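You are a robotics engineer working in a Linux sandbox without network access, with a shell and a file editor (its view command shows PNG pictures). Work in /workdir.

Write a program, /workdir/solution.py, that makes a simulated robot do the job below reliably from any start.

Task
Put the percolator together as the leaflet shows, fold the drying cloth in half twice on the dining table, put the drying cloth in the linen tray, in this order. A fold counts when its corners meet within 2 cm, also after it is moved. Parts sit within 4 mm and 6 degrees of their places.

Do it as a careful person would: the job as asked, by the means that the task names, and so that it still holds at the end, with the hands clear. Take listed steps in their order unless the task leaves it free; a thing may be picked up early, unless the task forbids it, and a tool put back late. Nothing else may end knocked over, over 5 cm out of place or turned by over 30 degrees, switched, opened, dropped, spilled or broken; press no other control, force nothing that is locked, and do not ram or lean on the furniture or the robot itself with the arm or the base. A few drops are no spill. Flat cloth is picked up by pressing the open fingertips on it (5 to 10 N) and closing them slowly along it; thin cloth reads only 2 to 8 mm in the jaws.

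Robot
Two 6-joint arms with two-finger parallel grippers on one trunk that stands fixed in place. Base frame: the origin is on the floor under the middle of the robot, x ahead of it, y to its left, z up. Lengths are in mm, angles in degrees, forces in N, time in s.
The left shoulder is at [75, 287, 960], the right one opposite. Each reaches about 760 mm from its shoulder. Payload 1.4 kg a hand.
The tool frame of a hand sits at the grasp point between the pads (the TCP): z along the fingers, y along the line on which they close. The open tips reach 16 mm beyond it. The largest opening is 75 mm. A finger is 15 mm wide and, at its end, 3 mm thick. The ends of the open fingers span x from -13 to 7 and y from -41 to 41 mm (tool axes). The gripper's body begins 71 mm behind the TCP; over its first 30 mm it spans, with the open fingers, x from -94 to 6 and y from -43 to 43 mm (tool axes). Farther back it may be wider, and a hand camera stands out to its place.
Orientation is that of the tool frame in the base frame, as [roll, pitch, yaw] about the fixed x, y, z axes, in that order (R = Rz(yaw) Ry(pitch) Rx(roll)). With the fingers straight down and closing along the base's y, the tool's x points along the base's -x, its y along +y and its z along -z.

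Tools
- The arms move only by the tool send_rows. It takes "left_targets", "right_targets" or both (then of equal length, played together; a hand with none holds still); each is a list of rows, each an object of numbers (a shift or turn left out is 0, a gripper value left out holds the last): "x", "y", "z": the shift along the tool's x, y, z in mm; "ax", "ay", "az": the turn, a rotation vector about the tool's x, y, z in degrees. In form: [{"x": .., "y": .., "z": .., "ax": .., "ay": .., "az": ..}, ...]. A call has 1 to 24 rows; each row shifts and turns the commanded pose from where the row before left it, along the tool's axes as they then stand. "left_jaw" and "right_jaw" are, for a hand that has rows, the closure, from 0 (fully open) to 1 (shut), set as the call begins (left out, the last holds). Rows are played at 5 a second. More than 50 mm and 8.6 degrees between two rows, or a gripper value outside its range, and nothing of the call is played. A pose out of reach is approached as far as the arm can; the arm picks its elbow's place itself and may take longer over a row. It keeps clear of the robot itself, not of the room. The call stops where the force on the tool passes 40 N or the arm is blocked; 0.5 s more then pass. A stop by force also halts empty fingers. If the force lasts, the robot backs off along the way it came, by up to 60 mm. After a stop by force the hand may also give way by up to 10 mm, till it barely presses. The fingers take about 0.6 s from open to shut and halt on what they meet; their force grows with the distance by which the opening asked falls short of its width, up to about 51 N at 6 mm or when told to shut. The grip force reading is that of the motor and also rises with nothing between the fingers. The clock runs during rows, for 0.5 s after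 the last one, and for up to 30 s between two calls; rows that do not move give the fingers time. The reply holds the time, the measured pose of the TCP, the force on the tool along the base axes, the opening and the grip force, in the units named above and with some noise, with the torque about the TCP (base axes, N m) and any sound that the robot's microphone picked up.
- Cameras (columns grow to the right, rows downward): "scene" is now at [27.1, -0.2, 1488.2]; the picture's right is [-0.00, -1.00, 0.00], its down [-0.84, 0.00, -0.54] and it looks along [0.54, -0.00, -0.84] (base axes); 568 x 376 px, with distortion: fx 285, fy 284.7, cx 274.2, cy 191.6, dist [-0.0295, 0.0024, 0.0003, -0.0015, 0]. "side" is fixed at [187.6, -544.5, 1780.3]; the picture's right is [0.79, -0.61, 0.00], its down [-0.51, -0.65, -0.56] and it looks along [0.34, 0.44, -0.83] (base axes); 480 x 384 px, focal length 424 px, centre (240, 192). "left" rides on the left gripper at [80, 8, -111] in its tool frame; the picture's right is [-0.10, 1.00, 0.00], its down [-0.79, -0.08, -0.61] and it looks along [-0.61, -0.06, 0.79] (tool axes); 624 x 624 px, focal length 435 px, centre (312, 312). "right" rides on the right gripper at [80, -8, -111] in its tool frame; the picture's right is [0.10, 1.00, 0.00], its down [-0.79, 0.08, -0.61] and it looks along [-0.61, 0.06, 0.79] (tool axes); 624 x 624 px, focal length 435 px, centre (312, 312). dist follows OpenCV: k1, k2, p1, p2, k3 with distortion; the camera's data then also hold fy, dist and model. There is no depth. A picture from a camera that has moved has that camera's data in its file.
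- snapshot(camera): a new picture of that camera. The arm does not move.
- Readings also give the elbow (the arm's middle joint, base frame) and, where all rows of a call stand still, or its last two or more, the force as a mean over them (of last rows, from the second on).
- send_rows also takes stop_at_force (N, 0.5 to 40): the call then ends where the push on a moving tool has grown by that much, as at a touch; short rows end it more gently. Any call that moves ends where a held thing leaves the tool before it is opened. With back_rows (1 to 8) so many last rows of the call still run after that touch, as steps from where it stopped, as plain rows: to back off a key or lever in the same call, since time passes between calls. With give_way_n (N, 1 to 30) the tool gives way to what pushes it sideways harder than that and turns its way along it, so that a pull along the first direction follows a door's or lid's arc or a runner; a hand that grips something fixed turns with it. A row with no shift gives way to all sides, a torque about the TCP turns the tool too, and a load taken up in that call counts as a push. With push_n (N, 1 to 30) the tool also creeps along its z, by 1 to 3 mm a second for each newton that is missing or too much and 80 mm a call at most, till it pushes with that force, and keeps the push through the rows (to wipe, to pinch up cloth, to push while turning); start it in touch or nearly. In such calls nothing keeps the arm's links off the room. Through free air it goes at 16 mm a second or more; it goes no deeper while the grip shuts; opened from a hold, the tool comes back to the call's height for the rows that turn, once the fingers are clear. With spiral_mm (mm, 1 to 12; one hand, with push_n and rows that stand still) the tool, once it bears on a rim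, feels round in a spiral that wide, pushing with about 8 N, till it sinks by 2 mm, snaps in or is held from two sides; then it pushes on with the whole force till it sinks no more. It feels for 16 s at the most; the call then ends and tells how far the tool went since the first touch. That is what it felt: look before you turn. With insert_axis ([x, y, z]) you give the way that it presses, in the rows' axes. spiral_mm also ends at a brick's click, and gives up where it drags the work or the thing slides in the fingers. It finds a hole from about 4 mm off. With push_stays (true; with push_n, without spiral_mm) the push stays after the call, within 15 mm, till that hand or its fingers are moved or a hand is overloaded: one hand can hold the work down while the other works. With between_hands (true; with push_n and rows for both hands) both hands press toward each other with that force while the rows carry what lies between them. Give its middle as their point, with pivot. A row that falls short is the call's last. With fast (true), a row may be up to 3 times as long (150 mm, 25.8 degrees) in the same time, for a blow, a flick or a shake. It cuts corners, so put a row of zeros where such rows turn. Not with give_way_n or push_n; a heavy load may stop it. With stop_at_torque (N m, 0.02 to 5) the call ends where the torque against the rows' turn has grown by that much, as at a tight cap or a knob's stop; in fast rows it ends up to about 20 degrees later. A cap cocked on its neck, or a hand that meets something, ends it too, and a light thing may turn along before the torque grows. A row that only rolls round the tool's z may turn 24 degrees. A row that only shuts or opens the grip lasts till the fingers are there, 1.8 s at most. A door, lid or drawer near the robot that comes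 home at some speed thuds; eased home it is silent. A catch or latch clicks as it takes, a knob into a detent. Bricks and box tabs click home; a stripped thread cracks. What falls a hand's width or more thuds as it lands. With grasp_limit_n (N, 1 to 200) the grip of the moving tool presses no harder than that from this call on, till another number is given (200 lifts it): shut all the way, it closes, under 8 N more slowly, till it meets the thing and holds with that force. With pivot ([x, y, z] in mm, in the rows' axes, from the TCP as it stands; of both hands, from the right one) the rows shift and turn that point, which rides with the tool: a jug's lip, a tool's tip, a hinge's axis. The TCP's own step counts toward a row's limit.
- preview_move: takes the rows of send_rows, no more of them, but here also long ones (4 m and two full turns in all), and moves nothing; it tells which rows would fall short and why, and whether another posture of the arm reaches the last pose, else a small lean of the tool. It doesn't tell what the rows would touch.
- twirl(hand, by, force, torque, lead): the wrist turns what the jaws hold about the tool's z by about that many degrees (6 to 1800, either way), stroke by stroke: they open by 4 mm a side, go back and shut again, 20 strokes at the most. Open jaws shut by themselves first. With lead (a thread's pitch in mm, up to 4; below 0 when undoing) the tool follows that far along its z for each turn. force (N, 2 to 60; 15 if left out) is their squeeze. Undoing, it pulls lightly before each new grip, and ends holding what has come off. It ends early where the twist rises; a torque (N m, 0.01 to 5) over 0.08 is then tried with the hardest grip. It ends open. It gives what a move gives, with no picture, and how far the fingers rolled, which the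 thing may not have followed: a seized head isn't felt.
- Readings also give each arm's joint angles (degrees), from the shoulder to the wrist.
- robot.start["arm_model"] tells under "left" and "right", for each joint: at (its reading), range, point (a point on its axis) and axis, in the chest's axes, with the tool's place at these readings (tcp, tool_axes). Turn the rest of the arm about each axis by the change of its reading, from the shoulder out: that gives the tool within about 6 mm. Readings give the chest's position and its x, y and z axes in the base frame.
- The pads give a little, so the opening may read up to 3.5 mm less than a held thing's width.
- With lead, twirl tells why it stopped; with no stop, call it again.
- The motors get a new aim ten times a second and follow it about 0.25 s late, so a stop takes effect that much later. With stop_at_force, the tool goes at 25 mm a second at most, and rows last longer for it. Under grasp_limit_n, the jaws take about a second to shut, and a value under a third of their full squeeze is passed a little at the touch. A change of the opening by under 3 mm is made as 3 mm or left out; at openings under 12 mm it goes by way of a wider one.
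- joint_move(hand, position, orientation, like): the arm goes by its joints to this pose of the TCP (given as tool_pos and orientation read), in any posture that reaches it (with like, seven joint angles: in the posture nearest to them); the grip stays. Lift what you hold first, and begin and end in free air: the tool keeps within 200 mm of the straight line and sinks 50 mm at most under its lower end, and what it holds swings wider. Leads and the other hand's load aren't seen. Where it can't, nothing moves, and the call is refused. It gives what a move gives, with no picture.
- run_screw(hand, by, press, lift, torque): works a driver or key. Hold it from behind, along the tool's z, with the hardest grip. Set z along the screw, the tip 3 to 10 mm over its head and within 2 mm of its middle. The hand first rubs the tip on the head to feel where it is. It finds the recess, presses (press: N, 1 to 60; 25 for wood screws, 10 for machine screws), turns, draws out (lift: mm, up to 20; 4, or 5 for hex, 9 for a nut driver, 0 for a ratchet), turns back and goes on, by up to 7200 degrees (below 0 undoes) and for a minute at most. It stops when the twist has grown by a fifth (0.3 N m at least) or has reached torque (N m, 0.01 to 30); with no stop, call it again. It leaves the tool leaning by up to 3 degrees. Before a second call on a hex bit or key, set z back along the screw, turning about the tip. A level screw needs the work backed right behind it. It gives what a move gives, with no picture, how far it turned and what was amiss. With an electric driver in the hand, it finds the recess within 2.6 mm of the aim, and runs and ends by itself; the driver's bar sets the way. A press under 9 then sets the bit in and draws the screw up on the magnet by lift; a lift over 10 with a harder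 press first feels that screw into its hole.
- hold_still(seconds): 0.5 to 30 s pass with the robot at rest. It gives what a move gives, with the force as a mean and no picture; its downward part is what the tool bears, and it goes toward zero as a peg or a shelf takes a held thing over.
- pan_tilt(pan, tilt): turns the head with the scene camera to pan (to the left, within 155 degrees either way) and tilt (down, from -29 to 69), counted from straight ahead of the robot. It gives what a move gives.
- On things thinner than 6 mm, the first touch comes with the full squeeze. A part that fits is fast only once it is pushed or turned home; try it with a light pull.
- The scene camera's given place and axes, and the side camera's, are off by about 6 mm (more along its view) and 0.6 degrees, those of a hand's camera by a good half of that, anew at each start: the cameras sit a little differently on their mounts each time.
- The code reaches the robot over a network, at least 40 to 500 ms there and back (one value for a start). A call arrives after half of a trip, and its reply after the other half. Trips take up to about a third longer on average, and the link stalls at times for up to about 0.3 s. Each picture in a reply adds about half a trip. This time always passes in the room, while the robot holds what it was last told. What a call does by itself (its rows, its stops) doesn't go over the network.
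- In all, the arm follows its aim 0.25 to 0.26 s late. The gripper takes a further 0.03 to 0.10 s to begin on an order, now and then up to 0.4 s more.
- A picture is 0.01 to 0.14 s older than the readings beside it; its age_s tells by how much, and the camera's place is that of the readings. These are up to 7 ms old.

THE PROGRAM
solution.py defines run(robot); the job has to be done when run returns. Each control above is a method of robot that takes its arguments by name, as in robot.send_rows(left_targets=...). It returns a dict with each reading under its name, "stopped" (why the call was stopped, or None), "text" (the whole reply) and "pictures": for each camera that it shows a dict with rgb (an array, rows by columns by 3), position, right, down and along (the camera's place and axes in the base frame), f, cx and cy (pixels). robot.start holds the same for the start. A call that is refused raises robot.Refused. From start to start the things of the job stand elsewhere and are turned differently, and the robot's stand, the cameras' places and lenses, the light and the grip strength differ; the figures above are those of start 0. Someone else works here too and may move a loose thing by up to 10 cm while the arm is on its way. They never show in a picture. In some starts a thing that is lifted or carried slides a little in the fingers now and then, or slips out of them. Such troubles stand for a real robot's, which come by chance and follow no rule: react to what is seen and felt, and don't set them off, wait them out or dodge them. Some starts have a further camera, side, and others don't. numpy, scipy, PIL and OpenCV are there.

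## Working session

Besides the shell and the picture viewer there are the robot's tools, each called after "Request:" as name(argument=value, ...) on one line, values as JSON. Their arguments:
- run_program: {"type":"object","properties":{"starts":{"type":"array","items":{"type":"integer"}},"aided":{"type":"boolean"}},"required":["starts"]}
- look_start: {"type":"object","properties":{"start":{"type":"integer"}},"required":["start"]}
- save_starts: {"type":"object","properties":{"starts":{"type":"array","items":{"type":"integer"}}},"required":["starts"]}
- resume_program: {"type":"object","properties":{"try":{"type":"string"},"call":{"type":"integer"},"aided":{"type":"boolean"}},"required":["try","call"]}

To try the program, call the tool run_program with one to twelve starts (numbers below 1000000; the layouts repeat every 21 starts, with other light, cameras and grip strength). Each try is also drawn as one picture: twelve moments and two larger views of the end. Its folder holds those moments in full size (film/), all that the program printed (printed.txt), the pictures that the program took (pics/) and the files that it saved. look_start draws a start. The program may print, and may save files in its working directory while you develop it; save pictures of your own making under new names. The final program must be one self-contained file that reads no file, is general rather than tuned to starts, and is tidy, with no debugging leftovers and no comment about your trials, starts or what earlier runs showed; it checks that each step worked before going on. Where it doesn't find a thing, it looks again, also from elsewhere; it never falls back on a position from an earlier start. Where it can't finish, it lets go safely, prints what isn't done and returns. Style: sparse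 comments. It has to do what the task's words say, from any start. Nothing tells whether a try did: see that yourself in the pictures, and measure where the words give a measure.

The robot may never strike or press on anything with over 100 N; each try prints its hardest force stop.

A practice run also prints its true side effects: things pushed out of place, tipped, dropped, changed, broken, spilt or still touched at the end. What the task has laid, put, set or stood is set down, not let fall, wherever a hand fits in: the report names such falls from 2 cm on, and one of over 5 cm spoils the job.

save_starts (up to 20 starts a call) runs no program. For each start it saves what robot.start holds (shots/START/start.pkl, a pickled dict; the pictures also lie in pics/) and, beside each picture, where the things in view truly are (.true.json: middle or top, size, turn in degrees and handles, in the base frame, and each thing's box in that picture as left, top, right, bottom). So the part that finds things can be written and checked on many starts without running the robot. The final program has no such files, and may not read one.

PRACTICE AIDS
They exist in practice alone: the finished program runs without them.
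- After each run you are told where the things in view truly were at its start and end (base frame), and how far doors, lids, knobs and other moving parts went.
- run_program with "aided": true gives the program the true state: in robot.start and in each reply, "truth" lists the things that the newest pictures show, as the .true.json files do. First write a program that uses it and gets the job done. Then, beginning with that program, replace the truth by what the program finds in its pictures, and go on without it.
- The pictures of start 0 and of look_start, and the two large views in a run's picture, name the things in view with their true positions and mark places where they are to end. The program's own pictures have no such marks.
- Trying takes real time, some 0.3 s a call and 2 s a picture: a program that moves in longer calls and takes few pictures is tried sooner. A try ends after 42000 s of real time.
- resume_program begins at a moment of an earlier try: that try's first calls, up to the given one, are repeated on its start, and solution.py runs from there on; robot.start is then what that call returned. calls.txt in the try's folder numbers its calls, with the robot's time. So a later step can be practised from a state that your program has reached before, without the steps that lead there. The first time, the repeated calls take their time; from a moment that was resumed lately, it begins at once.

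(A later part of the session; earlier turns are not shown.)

```bash
cd /workdir && wc -l dev/src/* && cat dev/build.py && cat queue.json
```

```text
   252 dev/src/a_core.py
    77 dev/src/a_debug.py
   604 dev/src/b_vision.py
   114 dev/src/c_room.py
   106 dev/src/d_drive.py
   247 dev/src/e_find.py
   421 dev/src/f_assemble.py
   391 dev/src/g_fold.py
    36 dev/src/y_run.py
  2248 total
import glob,sys,re
fs=sorted(glob.glob('/workdir/dev/src/[a-y]_*.py')); final='final' in sys.argv
s=''.join(open(f).read() for f in fs)+''.join(open(f).read() for f in sys.argv[1:] if f!='final')
if final: s=''.join(l for l in s.splitlines(True) if not l.rstrip().endswith('#D'))
compile(s,'solution.py','exec'); open('/workdir/solution.py','w').write(s); print(len(s.splitlines()),'lines')cat: queue.json: No such file or directory
```

```bash
cd /workdir && cat dev/src/g_fold.py
```

```text
class Folder(Assembler):
    """Folds the cloth with both hands and lays it in the tray."""

    def reach(self, goals, step=22.0, **options):
        """Fingertips to their places, straight and in step; a hand leans where it must."""
        ends = {arm: arm.reading_for(*arm.stance(*goal)) for arm, goal in goals.items()}
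        count, paths = max(len(between(arm.aim, end, step)) for arm, end in ends.items()), {}
        for arm, end in ends.items():
            p, R = map(np.array, zip(*between(arm.aim, end, step, count=count)))
            poses = [arm.aim, *zip(*arm.stance(p + 16 * R[..., 2], R, arm.chain))]
            paths[arm] = [pose for a, b in zip(poses, poses[1:]) for pose in between(a, b, 45, 8.3)]
        return self.play(paths, **options)

    def press(self, arms, drop, force):
        """Lower the fingertips by drop and press them down, without tilting the hands."""
        paths = {}
        for arm in arms:
            (shift, turn), touch = arm.lead(-force * UP), (arm.aim[0] - drop * UP, arm.aim[1])
            paths[arm] = between(arm.aim, touch, 7) + between(touch, (touch[0] + shift, turn @ touch[1]), 20, count=3)
        self.play(paths, rest=2)

    def squeeze(self, arms, width, rest, **options):
        closures = {arm.side + "_jaw": float(1 - width / 75) for arm in arms}
        return self.play({arm: [] for arm in arms}, rest, **closures, **options)

    def outlooks(self):
        """Pictures of the whole table, from more and more places."""
        for arm in self.arms.values():
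            self.park(arm)
        yield self.view("scene")
        if "side" in self.robot.start["pictures"]:
            yield self.view("side")
        for pan, tilt in ((25, 55), (-10, 50), (5, 60)):
            self.take(self.robot.pan_tilt(pan=pan, tilt=tilt))
            self.belief.loosen(["scene"], [1, 1, 1] + [0.2 * DEG] * 3)
            yield self.view("scene")

    def find_cloth(self):
        tray_seen = cloth_seen = False
        for view in self.outlooks():
            tray_seen = tray_seen or self.find_furniture(view)
            points = view.cloth()
            points = points[(np.abs(points - [450, 50, TABLE]) < [320, 480, 10]).all(1)]
            if len(points) > 1500 and not cloth_seen:
                points = points[norm(points - np.median(points, 0)) < 290]
                middle, size, yaw = cv2.minAreaRect(np.float32(points[:, :2]))
                self.cloth.put(middle, (yaw + 90 * (size[0] > size[1]) + 90) % 180 - 90, 8)
                match = self.cloth.fit(view, self.covers(view))
                cloth_seen = (np.abs(np.sort(size) - 2 * Cloth.HALF) < 45).all()
                LOG("cloth", len(points), middle, size, match, self.belief["cloth"])  #D
            if tray_seen and cloth_seen:
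                return
        raise Trouble("the tray was not found" if cloth_seen else "the cloth was not found lying flat")

    def sight_cloth(self, arm):
        """Look at the cloth, which must still be where it was."""
        view = self.view(arm.side)
        match = self.cloth.fit(view, self.covers(view))
        strays = self.cloth.strays(view, self.room.standing())
        LOG("  cloth", arm.side, match, strays, self.belief["cloth"][:2], self.belief["cloth"][2] / DEG)  #D
        SHOW(self, view, [self.cloth], {"cloth": match})  #D
        if match < 0.4 or strays > 0.02:
            raise Trouble("the cloth is not where it was")
        return view

    def pinch_stance(self, arm):
        """How far from the middle this hand pinches the cloth, and its tool axes there."""
        p, R = self.cloth.pose()
        spans, swings, leans = grid(np.arange(156, 105, -8), np.arange(-10, 11, 5), np.arange(-15, 16, 5)).reshape(-1, 3).T
        axes = facing(heading(R[:, 1]) + swings, leans)
        tips = p - arm.mirror * spans[:, None] * R[:, 1]
        q, miss = arm.solve(tips - 16 * axes[..., 2] + np.reshape([0, 20, 45], (3, 1, 1)) * UP, axes)
        gap = self.room.clearance(arm, q, 62, table=50).min(0)
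        cost = 200 * (miss.max(0) > 0.5) + 5 * np.maximum(12 - gap, 0) + 0.3 * (156 - spans) + 3.2 * np.abs(swings) + 0.5 * np.abs(leans)
        if arm.side == "left" and PAR("lean", 0): cost += 9 * np.abs(leans - PAR("lean", 0))  #D
        k = cost.argmin()
        LOG("pinch", arm.side, spans[k], swings[k], leans[k], gap[k], cost[k])  #D
        return spans[k], axes[k]

    def require_hold(self, *arms, least=1.2):
        if not all(least < arm.width < 2.7 * least for arm in arms):
            raise Trouble("the fingers do not hold the cloth")

    def pinch(self):
        """Both hands take up the cloth by its middle line."""
        hands, cloth, stances = (self.left, self.right), self.cloth, {}

        def goals(height, ahead=2.5):
            return {arm: (cloth.at(ahead, -arm.mirror * span, height), R) for arm, (span, R) in stances.items()}

        self.squeeze(hands, 52, 2)
        self.travel(self.left, *self.left.stance(cloth.at(40, 0, 200), facing(-20, 10)))
        self.sight_cloth(self.left)
        for arm in hands:
            stances[arm] = self.pinch_stance(arm)
            self.travel(arm, *arm.stance(*goals(130)[arm]))
            self.sight_cloth(arm)
        self.reach(goals(18), 15, rest=2)
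        for arm in hands:
            self.sight_cloth(arm)
        for arm in hands:
            self.settle(arm, *arm.stance(*goals(18)[arm]))
        self.press(hands, 18, 11)
        LOG("pressed", *[((arm.tip() - cloth.at(0, -arm.mirror * stances[arm][0], 0)) @ cloth.pose()[1], arm.force[2], "tilt", round(arm.pose()[1][2, 1] / DEG, 1)) for arm in hands])  #D
        for left, right in ((46, 36), (36, 21), (21, 21)):
            self.play({arm: [] for arm in hands}, 2, left_jaw=1 - left / 75, right_jaw=1 - right / 75)
        self.squeeze(hands, 0, 6, grasp_limit_n=40)
        LOG("pinched", *[(arm.tip() - goals(0)[arm][0], arm.width) for arm in hands])  #D
        self.lean = np.arcsin(self.left.pose()[1][:, 2] @ cloth.pose()[1][:, 1]) / DEG
        flanks = [length for arm in hands for length in cloth.flanks(self.view(arm.side), arm.tip(), np.arange(4, 66))]
        CORNERS(self, "pinched", False); LOG("flanks", np.array(flanks), self.lean)  #D
        if PAR("redo", 0): _PAR["redo"] -= 1; flanks = [0]  #D
        if min(flanks) < 109 or max(flanks) > 126 or not all(1.2 < arm.width < 3.3 for arm in hands):
            self.smooth(goals)
            raise Trouble("the cloth has not risen in one ridge")

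    def smooth(self, goals):
        """Undo the pinches, and draw one half of the cloth outward till it lies flat again."""
        hands, side = (self.left, self.right), -1 if self.cloth.at(0, 0, 0)[0] > 400 else 1
        for width in (21, 41, 62, 75):
            self.squeeze(hands, width, 2)
        self.reach(goals(55), 15)
        self.reach(goals(55, 90 * side), left_jaw=0.8, right_jaw=0.8)
        self.reach(goals(18, 90 * side), rest=2)
        self.press(hands, 18, 6)
        for shift, step in ((55 * side * self.cloth.pose()[1][:, 0], 8), (60 * UP, 20)):
            self.play({arm: between(arm.aim, (arm.aim[0] + shift, arm.aim[1]), step) for arm in hands})

    def fold_once(self):
        """Lift the cloth by its middle and lay it down toward the robot. The left hand keeps its hold."""
        hands = self.left, self.right
        middle, axes = self.cloth.pose()
        holds = {arm: ((arm.tip() - middle) @ axes[:, 1] - PAR("pull", 3) * arm.mirror, axes.T @ arm.pose()[1]) for arm in hands}
        crease = np.array([max(345, self.room.leaflet.foot[0] - 300), np.clip(self.parts["pot"].at()[1] + 309, middle[1] - 10, middle[1] + 45), TABLE])
        for place, R in ((middle + 35 * UP, axes), (middle + 140 * UP, axes), (crease + [170, 0, 140], EYE),
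                         (crease + [100, 0, 105], EYE), (crease + 9 * UP, EYE), (crease + 6 * UP, EYE)):
            self.reach({arm: (place + span * R[:, 1], R @ tool) for arm, (span, tool) in holds.items()}, 25)
            self.require_hold(*hands)
        self.jaws(self.right, 19, rest=5)
        self.nudge(self.right, -50 * self.right.pose()[1][:, 2])
        self.travel(self.right, np.array([250, self.right.tip()[1] - 250, 1000.0]), facing(0, 10))
        PICS(self, "strip", "left", look=False)  #D

    def turn(self):
        """The left hand lifts its end of the strip and turns it over like a page."""
        hold = self.left.tip() * [1, 1, 0] + TABLE * UP
        for shift, yaw, pitch in (([10, 0, 100], 80, 0), ([40, 0, 175], 20, 0), ([70, -20, 180], -50, 0),
                                  ([85, -40, 175], -100, 0), ([85, -40, 183], -100, 20)):
            self.reach({self.left: (hold + shift, facing(yaw, pitch + self.lean))}, 25)
            self.require_hold(self.left)

    def find_flap(self, view, half, guess, height, yaw=0.0, within=60):
        """The free corner of the layer on top, and axes: outward across the stripes, and along them to the crease."""
        xs, ys = guess[:2, None] + [-within, within + 1]
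        corner, yaw, score = self.sweep(view, np.float32(view.teal()), self.cloth.flap_marks(half, height), xs, ys, yaw + np.arange(-20, 21, 10), 0.1)
        LOG("flap", corner, yaw, score)  #D
        if score < 0.55:
            raise Trouble("the cloth does not lie as it should")
        corner, axes, match = self.cloth.fit_flap(view, self.covers(view), half, corner, yaw, height)
        SHOW(self, view, [self.cloth], {"cloth": match})  #D
        return corner, axes

    def held_corner(self):
        """Where the corner stands out of the right hand's jaws, in their plane, from the fingertips."""
        view, (_, R), tip = self.view("left"), self.right.pose(), self.right.tip()
        offsets = grid(np.arange(-20, 70, 0.5), [0], np.arange(-60, 30, 0.5))[:, 0]
        pixels = view.project(tip + offsets @ R.T)
        teal = np.uint8((sample(np.float32(view.teal()), pixels) > 0.5) & view.shows(pixels, 0))
        points = offsets[cv2.morphologyEx(teal, cv2.MORPH_OPEN, np.ones((3, 3))) > 0]
        return points[(points @ [0.7, 0, -0.7]).argmax()] if len(points) > 200 else np.zeros(3)

    def lay(self, corner, axes, held, steps):
        """Both hands carry their end of the strip over the other end; gives the right hand's last goal."""
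        yaw = heading(axes[:, 1])
        for l_place, pitch, roll, r_place, tip, turn in steps:
            R = rot(axes @ [-tip, turn, 0] * DEG) @ facing(yaw - 22, 90, -90)
            goal = corner + axes @ r_place - R @ held * [1, 1, 0], R
            self.reach({self.left: (corner + axes @ l_place, rot(-roll * DEG * axes[:, 1]) @ facing(yaw - 180, pitch + self.lean)), self.right: goal}, 20)
        return goal

    def take_corners(self, corner, axes):
        """The right hand clamps the two corners that hang from the left, and shows them to the left hand's camera."""
        left, right, R = self.left, self.right, facing(80, 63)
        hang, place = (left.tip(), left.pose()[1]), left.tip() + [0, PAR("cy", -54), -84]
        steps = [([-70, 188, 178], 25, 10, [-15, 155, 100], 15, 55), ([-85, 180, 165], 30, 10, [-22, 150, 105], 35, 0)]
        self.jaws(right, 75)
        self.travel(right, *right.stance(place - 90 * level(80) + 10 * UP, R))
        for _ in range(3):
            self.reach({right: (place, R)}, 10)
            self.settle(right, *right.stance(place, R))
            self.jaws(right, 30, rest=2)
            self.jaws(right, 0, rest=6, grasp_limit_n=40)
            change = np.array([-10, 0, 15])
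            if right.width > 1.2:
                self.lay(corner, axes, np.zeros(3), steps)
                held = self.held_corner()
                CORNERS(self, "held", False); LOG("held", held, right.width, *[(c + self.off - right.tip()) @ right.pose()[1] for c in _T.get("cloth", {}).get("own_corners", [])[2:]])  #D
                if 12 < held[0] < 46 and -48 < held[2] < -5:
                    return held - 0.75 * np.clip(held - [24, 0, -19], -6, 6) * [1, 0, 0]
                change = held - [27, 0, -22] if held[0] > 12 else np.array([-22, 0, 0])
                self.lay(corner, axes, np.zeros(3), steps[:1])
                self.reach({left: hang, right: (place, R)}, 20)
            self.jaws(right, 75)
            place = place + R @ change
            self.reach({right: (place - 70 * level(80), R)}, 15)
        raise Trouble("the hanging corners could not be taken")

    def fold_again(self):
        left, right = self.left, self.right
        self.turn()
        corner, axes = self.find_flap(self.view("scene"), 1, left.tip() + [5, -200, 0], 3)
        CORNERS(self, "turned", False); LOG("lying", corner, heading(axes[:, 1]), "hang", np.mean(_T["cloth"]["own_corners"][2:], 0) + self.off - left.tip() if "cloth" in _T else "")  #D
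        KEEP(self, "turned")  #D
        held, yaw = self.take_corners(corner, axes), heading(axes[:, 1])
        goal = self.lay(corner + axes @ [PAR("ax", -3.5), PAR("ay", -1), 0], axes, held,
                        [([-107, 165, 135], 28, 35, [0, 122, 112], 35, 10), ([-112, 110, 100], 28, 45, [0, 66, 88], 35, 20),
                         ([-112, 65, 50], 28, 45, [0, 20, 42], 35, 22), ([-112, 45, 22], 28, 45, [0, 0, PAR("rz", 18)], 35, 22)])
        self.require_hold(left, right)
        self.jaws(left, 20, rest=5)
        self.nudge(left, axes @ [-15, 0, 30], step=15)
        self.reach({left: (corner + axes @ [-40, 150, 150], facing(yaw - 180, 0))}, left_jaw=0.0)
        self.settle(right, *right.stance(*goal), within=1.5, tries=2)
        PICS(self, "left off", "left", look=False)  #D
        self.jaws(right, 12, rest=5)
        self.nudge(right, 3 * UP - 36 * level(yaw - 23), step=8)
        LOG("gap", self.room.clearance(right, right.q, table=50), corner - self.parts["pot"].at())  #D
        self.reach({right: (right.tip() + 20 * UP, right.pose()[1])})
        LOG("gap", self.room.clearance(right, right.q, table=50))  #D
        self.reach({right: (corner + axes @ [-40, -10, 90], facing(60, 50, -45))})
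        self.flap = corner, axes

    def measure_pack(self):
        """Check the folded cloth from above; gives the length from its corners to the second crease."""
        arm, (corner, axes) = self.left, self.flap
        for _ in range(3):
            if norm(arm.tip() - corner - axes @ [-40, 150, 150]) > 15:
                self.travel(arm, *arm.stance(corner + axes @ [-40, 150, 150], facing(heading(axes[:, 1]) - 180, 0)))
            view = self.view("left")
            points = (view.cloth(TABLE + 6) - corner) @ axes
            points = points[norm(points - [-70, 95, 0]) < 260]
            if len(points) < 2000:
                raise Trouble("the folded cloth is not where it was")
            shift = axes @ np.r_[points[np.argsort(points @ [1, -1, 0])[-60:-10], :2].mean(0) + [2, 3], 0]
            corner = corner + shift
            LOG("pack shift", shift)  #D
            if norm(shift) < 35:
                break
        self.flap = corner, axes = self.find_flap(view, -1, corner, 7, heading(axes[:, 0]), 12)
        across, along, _ = ((view.cloth(TABLE + 6) - corner) @ axes).T
        band = along[(np.abs(across + 35) < 30) & (np.abs(along - 100) < 160)]
        first, length = np.percentile(band, [0.2, 99.8])
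        CORNERS(self, "folded", False); LOG("length", first, length, np.percentile(across[np.abs(along - 20) < 40], [0.2, 99.8]), heading(axes[:, 1]))  #D
        if first < -30 or not 165 < length < 212:
            raise Trouble("the corners of the cloth do not meet")
        return length

    def overlap(self):
        """How far the cloth reaches in between the left hand's fingers."""
        view, offsets = self.view("left"), grid([-35], np.arange(-26, 26, 0.5), np.arange(-75, 20, 0.5))[0]
        teal = sample(np.float32(view.teal()), view.project(self.left.tip() + offsets @ self.left.pose()[1].T)) > 0.5
        return np.max(-offsets[cv2.morphologyEx(np.uint8(teal), cv2.MORPH_OPEN, np.ones((5, 5))) > 0, 2], initial=0)

    def scoop(self):
        """The right hand pins the cloth while the left slices a finger under the second crease and shuts on it."""
        left, right, length = self.left, self.right, self.measure_pack()
        corner, axes = self.flap
        edge, yaw = corner + axes @ [-PAR("b", 35), length, 0], heading(axes[:, 1]) - 180

        def lower_tip(depth, height, side=0, width=55):
            """The flattest stance that is clear of the tray, with the lower fingertip this far under the crease."""
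            R = facing(yaw, np.arange(60.0, 44.0, -3.0), -90)
            tips = edge + axes @ [side, -depth, height] + width / 2 * R[..., 1] * np.sign(R[:, 2:, 1])
            k = np.argmax(np.r_[self.room.clearance(left, left.solve(tips - 16 * R[..., 2], R)[0], width, table=30)[:-1] > 4, True])
            return tips[k], R[k]

        start = [lower_tip(-12, height) for height in (8, 0)]
        self.jaws(left, 55, rest=1)
        self.travel(left, *left.stance(start[1][0] + 50 * UP, start[1][1]))
        pin = edge + axes @ [PAR("pb", -25), -PAR("pa", 92), 24], facing(70, 45, -90)
        self.jaws(right, 0, rest=1)
        self.travel(right, *right.stance(pin[0] + 20 * UP, pin[1]))
        self.reach({right: pin, left: start[0]}, 10)
        self.settle(right, *right.stance(*pin), within=2, tries=2)
        self.press([right], 16, PAR("pin", 6))
        for extra in (0, 5, -4, 9):
            depth = PAR("d", 44) + extra
            self.reach({left: lower_tip(-12, -5)}, 4)
            for k, reached in enumerate(np.linspace(4, depth, PAR("n", 5))):
                self.reach({left: lower_tip(reached, -5, -45 * (k % 2))}, 6)
            overlap = self.overlap()
            CORNERS(self, "scooped", False); LOG("  at", overlap, (left.tip() - lower_tip(depth, 0)[0]) @ axes, left.force, (right.tip() - corner) @ axes, right.force, np.arccos(-left.pose()[1][2, 2]) / DEG)  #D
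            if overlap > PAR("least", 30):
                for width in (32, 24, 16, 8, 3):
                    self.reach({left: lower_tip(depth - 4 + PAR("creep", 0.25) * (55 - width), PAR("rise", 0.55) * (55 - width) - 5, 0, width)}, 30,
                               left_jaw=1 - width / 75 if width > 3 else 1.0, grasp_limit_n=40)
                self.jaws(left, 0, rest=4)
                PICS(self, "gripped", "left", look=False); LOG("  grip", left.width)  #D
                if 3.2 < left.width < 8.6:
                    break
            self.reach({left: lower_tip(depth - 15, 12)}, 10, left_jaw=1 - 55 / 75)
            self.reach({left: start[0]}, 10)
        self.nudge(right, axes @ [0, -20, 60], step=15)
        self.require_hold(left, least=3.2)
        self.park(right)
        self.reach({left: (left.tip() * [1, 1, 0] + (TABLE + 70) * UP, facing(yaw, 55, -90))})
        PICS(self, "lifted", "scene", look=False)  #D
        self.require_hold(left, least=3.2)

    def in_tray(self, ahead, aside, height, yaw, pitch, spin=-90):
        """A goal for the fingertips that counts from the middle of the tray, ahead along its length."""
        middle, axes = self.room.tray.pose()
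        turn = (heading(axes[:, 0]) + 90) % 180 - 90
        return middle + rot(UP * turn * DEG) @ [ahead, aside, height], facing(turn + yaw, pitch, spin)

    def carry(self):
        """Draw the cloth over the rim and round into the tray, its corners trailing."""
        arm = self.left
        self.reach({arm: (self.in_tray(PAR("u2", -15), -110, 100, 0, 0)[0], facing(heading(arm.pose()[1][:, 2]), 50, -90))})
        way = (25, -50, 85, -75, 45), (20, 0, 55, -60, 45), (-5, 38, 45, -35, 45), (-40, 54, 25, 0, 45)
        for _ in range(2):
            for goal in way:
                self.require_hold(arm, least=3.2)
                self.reach({arm: self.in_tray(*goal)})
            if not self.tray_has_moved():
                break
            LOG("TROUBLE tray moved")  #D
            self.nudge(arm, 45 * UP)
        self.put_down()

    def put_down(self):
        """The upper finger pins the cloth to the tray's floor while the lower one swings out from under it."""
        arm = self.left
        for width, pitch, height in ((0, 30, 13), (12, 15, 12), (22, 4, 10), (34, 0, 10), (46, 0, 10), (58, 0, 10)):
            self.reach({arm: self.in_tray(PAR("u", -52) - width / 2, PAR("v", 54), height, PAR("yaw", 4), pitch)}, 10, left_jaw=1 - width / 75)
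            LOG("  down", (arm.tip() - self.room.tray.pose()[0]) @ self.in_tray(0, 0, 0, 0, 180, 0)[1], arm.force, arm.width)  #D
        self.nudge(arm, 70 * UP, step=12)
        self.reach({arm: self.in_tray(-50, 0, 160, 0, 0, 0)}, left_jaw=0.0)
        C = PICS(self, "RESULT", "left", look=False); LOG("in tray", (C.mean(0) + self.off - self.room.tray.pose()[0]) @ self.in_tray(0, 0, 0, 0, 180, 0)[1] if C is not None else "", _T.get("cloth", {}).get("top_z"))  #D

    def check_stowed(self):
        for view in self.outlooks():
            if self.find_tray(view):
                middle, axes = self.room.tray.pose()
                points = (view.cloth(TABLE + 15, self.room.standing()) - middle) @ axes
                beyond = (np.abs(points[:, :2]) - Tray.HALF).max(1)
                LOG("stowed", np.sum(beyond < 0), np.sum((beyond > 0) & (beyond < 120)), np.percentile(beyond[beyond < 120], [98, 99.5]), self.follow_stack(view))  #D
                if np.sum(beyond < 0) > 300 + 20 * np.sum((beyond > 5) & (beyond < 120)):
                    return
        raise Trouble("the cloth was not seen lying in the tray")

    def release_cloth(self):
        """Bring down what the fingers hold of the cloth, open them and draw them away."""
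        holding = [arm for arm in self.arms.values() if 1.2 < arm.width < 13 and not arm.load]
        if holding:
            drop = min(arm.tip()[2] - TABLE - 18 - 30 * (self.room.distance(arm.tip() * [1, 1, 0] + (TABLE + 20) * UP) < 40) for arm in holding)
            if drop > 12:
                self.play({arm: between(arm.aim, (arm.aim[0] - drop * UP, arm.aim[1]), 20) for arm in holding}, stop_at_force=15)
        for arm in self.arms.values():
            if arm in holding:
                self.jaws(arm, 62 if arm.pose()[1][2, 2] < -0.9 else 20, rest=5)
            if arm in holding or arm.tip()[2] < TABLE + 60:
                self.nudge(arm, 20 * UP - 35 * arm.pose()[1][:, 2], step=15)
                self.nudge(arm, 40 * UP)

    def fold(self):
        for left_over in range(4, -1, -1):
            self.find_cloth()
            self.off = (self.cloth.at(0, 0, 0) - np.mean(_T["cloth"]["own_corners"], 0)) * [1, 1, 0] if "cloth" in _T else 0; C0 = np.mean(_T["cloth"]["own_corners"], 0) if "cloth" in _T else 0; KEEP(self, "flat")  #D
            try:
                self.pinch()
                self.off = (self.cloth.at(0, 0, 0) - C0) * [1, 1, 0]  #D
                self.fold_once()
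                break
            except Trouble as trouble:
                LOG("TROUBLE", trouble)  #D
                if not left_over:
                    raise trouble
                self.release_cloth()
        if PAR("stop", 0) == 1: raise Trouble("stop")  #D
        self.fold_again()
        KEEP(self, "folded")  #D

    def stow(self):
        self.park(self.left)
        self.find_tray(self.view("scene"))
        self.scoop()
        KEEP(self, "scooped")  #D
        self.carry()
        self.check_stowed()
```

```bash
cd /workdir && cat dev/src/y_run.py dev/src/a_debug.py
```

```text
class Job(Folder):
    """The whole job, step by step."""

    def build(self):
        self.survey()
        if PAR("fake", 0): self.parts["lid"].put([0, 0, 108], 1, self.parts["pot"]); self.parts["knob"].put([0, 0, 37.4], 1, self.parts["lid"]); return  #D
        self.assemble()
        KEEP(self, "assembled")  #D

    def withdraw(self):
        """Set down what the hands hold and take them clear."""
        if self.right.load:
            self.recover(self.right.load)
        self.release_cloth()
        for arm in self.arms.values():
            self.park(arm)


def run(robot):
    NOTE(robot.start); _LOG[2] = 0; NEXTPAR(robot)  #D
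    job = Job(robot)
    steps = [(job.build, "put the percolator together"), (job.fold, "fold the cloth twice"), (job.stow, "put the cloth in the tray")]
    try:
        while steps:
            steps[0][0]()
            steps.pop(0)
        print("Done.")
    except (Trouble, robot.Refused) as trouble:
        LOG("GAVE UP", trouble)  #D
        print(f"Stopped: {trouble}. Not done: {'; '.join(words for _, words in steps)}.")
    try:
        job.withdraw()
    except (Trouble, robot.Refused) as trouble:
        print(f"The hands could not be parked: {trouble}.")
np.set_printoptions(suppress=True,precision=2,linewidth=200,legacy='1.25')  #D
_LOG=[None,0,0]  #D
def LOG(*a,level=1):  #D
    if _LOG[0] is None: _LOG[0]=open('log.txt','a')  #D
    print(*[round(float(x),2) if isinstance(x,(float,np.floating)) else (' '.join(str(y) for y in x) if isinstance(x,tuple) else x) for x in a],file=_LOG[0],flush=True)  #D
def SHOW(job,view,parts,matches):  #D
    im=view.rgb[...,::-1].copy()  #D
    for b in parts:  #D
        if b.known:  #D
            o=Outline(view,b,job.covers(view))  #D
            for x in (o.projected()[0] if len(o.points) else []): cv2.circle(im,tuple(np.int32(x*16)),6,(0,0,255) if (matches.get(b.name) or 0)>MATCH else (255,0,255),-1,shift=4)  #D
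    _LOG[1]=_LOG[2]; cv2.imwrite(f'v{_LOG[1]:03d}.jpg',im,[1,92])  #D
    LOG(f'  v{_LOG[1]}',view.name,' '.join(f'{k}:{v:.2f}' for k,v in matches.items() if v is not None))  #D
_T={}  #D
_NAMES={'coffee pot':'pot','pump stem':'stem','copper spring':'spring','coffee filter cup':'cup','spreader plate':'plate','coffee pot lid':'lid','amber knob':'knob','drying cloth':'cloth','linen tray':'tray'}  #D
def NOTE(reply):  #D
    _LOG[2]+=1  #D
    for t in reply.get('truth') or []: _T.setdefault(_NAMES.get(t['name'],t['name']),{}).update(t)  #D
def TRUE(name,ref=None):  #D
    if 'centre' not in _T.get(name,{}) or ref and 'centre' not in _T.get(ref,{}): return ''  #D
    t=_T[name]; return str((np.r_[t['centre'][:2],t['foot_top_z'][0]-750]-(np.r_[_T[ref]['centre'][:2],0] if ref else 0)).tolist())+' tilt '+str(t.get('tilt'))  #D
def _classes():  #D
    import sys,types  #D
    m=sys.modules['sol']=types.ModuleType('sol')  #D
    for k,v in list(globals().items()):  #D
        if isinstance(v,type) and v.__module__ in(Belief.__module__,'sol',Part.__module__,Trouble.__module__) and v.__module__!='builtins' or isinstance(v,type) and k in('Belief','Arm','Shape','Part','Tray','Cloth','Flat','Leaflet','Fingers','View','Room','Job','Assembler','Folder','Aided','Drag'): setattr(m,k,v)  #D
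    for k,v in vars(m).items():  #D
        if isinstance(v,type): v.__module__='sol'  #D
def _dump(obj,path):  #D
    import pickle; _classes(); ids={id(s):n for n,s in SHAPES.items()}  #D
    class P(pickle.Pickler):  #D
        def persistent_id(self,o): return ids.get(id(o))  #D
    P(open(path,'wb')).dump(obj)  #D
def _load(path):  #D
    import pickle; _classes()  #D
    class U(pickle.Unpickler):  #D
        def persistent_load(self,n): return SHAPES[n]  #D
    return U(open(path,'rb')).load()  #D
def KEEP(job,name):  #D
    d={k:v for k,v in vars(job).items() if k not in('robot','reply')}  #D
    if d.get('scene'): d['scene'].maps={}  #D
    _dump((d,_LOG[1:]),f'k{_LOG[2]}_{name}.pkl'); LOG('KEEP',name,'call',_LOG[2])  #D
def STATE(job,camera,picture):  #D
    d={k:v for k,v in vars(job).items() if k not in('robot','reply','scene')}; _dump((d,camera,{k:v for k,v in picture.items() if k!='rgb'},dict(_T)),f's{_LOG[2]:03d}.pkl')  #D
def AGAIN(cls,robot,path):  #D
    j=cls.__new__(cls); d,_LOG[1:]=_load(path); vars(j).update(d); j.robot=robot  #D
    for n,p in j.parts.items(): p.shape=SHAPES[n]; vars(p).setdefault('upset',n==path.split('_')[-1][:-4] and not p.sure); vars(p).setdefault('toppled',False)  #D
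    for f in j.fingers.values(): f.__init__(f.arm)  #D
    return j  #D
def CORNERS(job,tag,look=True):  #D
    if look: job.view('scene')  #D
    if 'own_corners' not in _T.get('cloth',{}): return  #D
    C=np.array(_T['cloth']['own_corners'],float); D=C[[0,2,3]]-C[1]  #D
    LOG('CORNERS',_LOG[2],tag,'spread',int(max(norm(a-b) for a in C for b in C)+.5),'O',(C[1]+getattr(job,'off',0)-[0,0,750]).round(),'rel',D.astype(int).tolist(),'43',(C[3]-C[2]).astype(int).tolist(),'L',(job.left.tip()-[0,0,750]).round(),job.left.width,'R',(job.right.tip()-[0,0,750]).round(),job.right.width); return C  #D
def PICS(job,tag,*cams,look=True):  #D
    for c in cams: job.view(c)  #D
    return CORNERS(job,tag,look)  #D
_PAR={}  #D
def PAR(name,value): return _PAR.get(name,value)  #D
def NEXTPAR(robot,key=None):  #D
    import json,os  #D
    if key is None:  #D
        C=[np.mean(t['own_corners'],0) for t in robot.start.get('truth') or [] if t['name']=='drying cloth']  #D
        key=int(np.argmin(norm(np.array(json.load(open('/workdir/dev/layouts.json')))-C[0][:2]))) if C else '*'  #D
    Q=json.load(open('/workdir/dev/queue.json')); q=Q.get(str(key),Q.get('*',[{}]))  #D
    for k in range(999):  #D
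        try: os.close(os.open(f'/workdir/dev/taken/{key if str(key) in Q else 0}_{k}',os.O_CREAT|os.O_EXCL)); break  #D
        except FileExistsError: pass  #D
    _PAR.update(Q.get('all',{})); _PAR.update(q[k%len(q)]); LOG('PAR',key,str(_PAR))  #D
def DROP(job,part):  #D
    _PAR['drop']=_PAR['drop'].replace(part.name,''); a=job.right; import random; r=random.Random(int(a.p[0]*100))  #D
    spot=list(job.free_spots(part,3))[0]; p,R=a.pose(); tilt=PAR('tilt',0)  #D
    if tilt:  #D
        yaw=heading(spot-a.base)+r.uniform(-50,50); R=rot(level(yaw)*r.choice([-1,1])*15*DEG)@facing(yaw,r.uniform(68,74)); job.travel(a,spot+(85 if part.name=='stem' else 80)*UP,R); job.play({a:between(a.aim,(a.aim[0],rot(a.aim[1][:,2]*r.uniform(-.3,.3))@a.aim[1]),30)}); job.jaws(a,75)  #D
    else:  #D
        job.nudge(a,r.uniform(50,90)*UP); d=unit((job.parts['pot'].at()-p)*[1,1,0])*r.uniform(10,40)+30*UP; job.play({a:between(a.aim,(a.aim[0]+d,a.aim[1]),30)},right_jaw=0.0)  #D
    job.jaws(a,0,rest=10); job.view('scene'); LOG('DROPPED',part.name,TRUE(part.name)); raise Trouble('dropped')  #D
```

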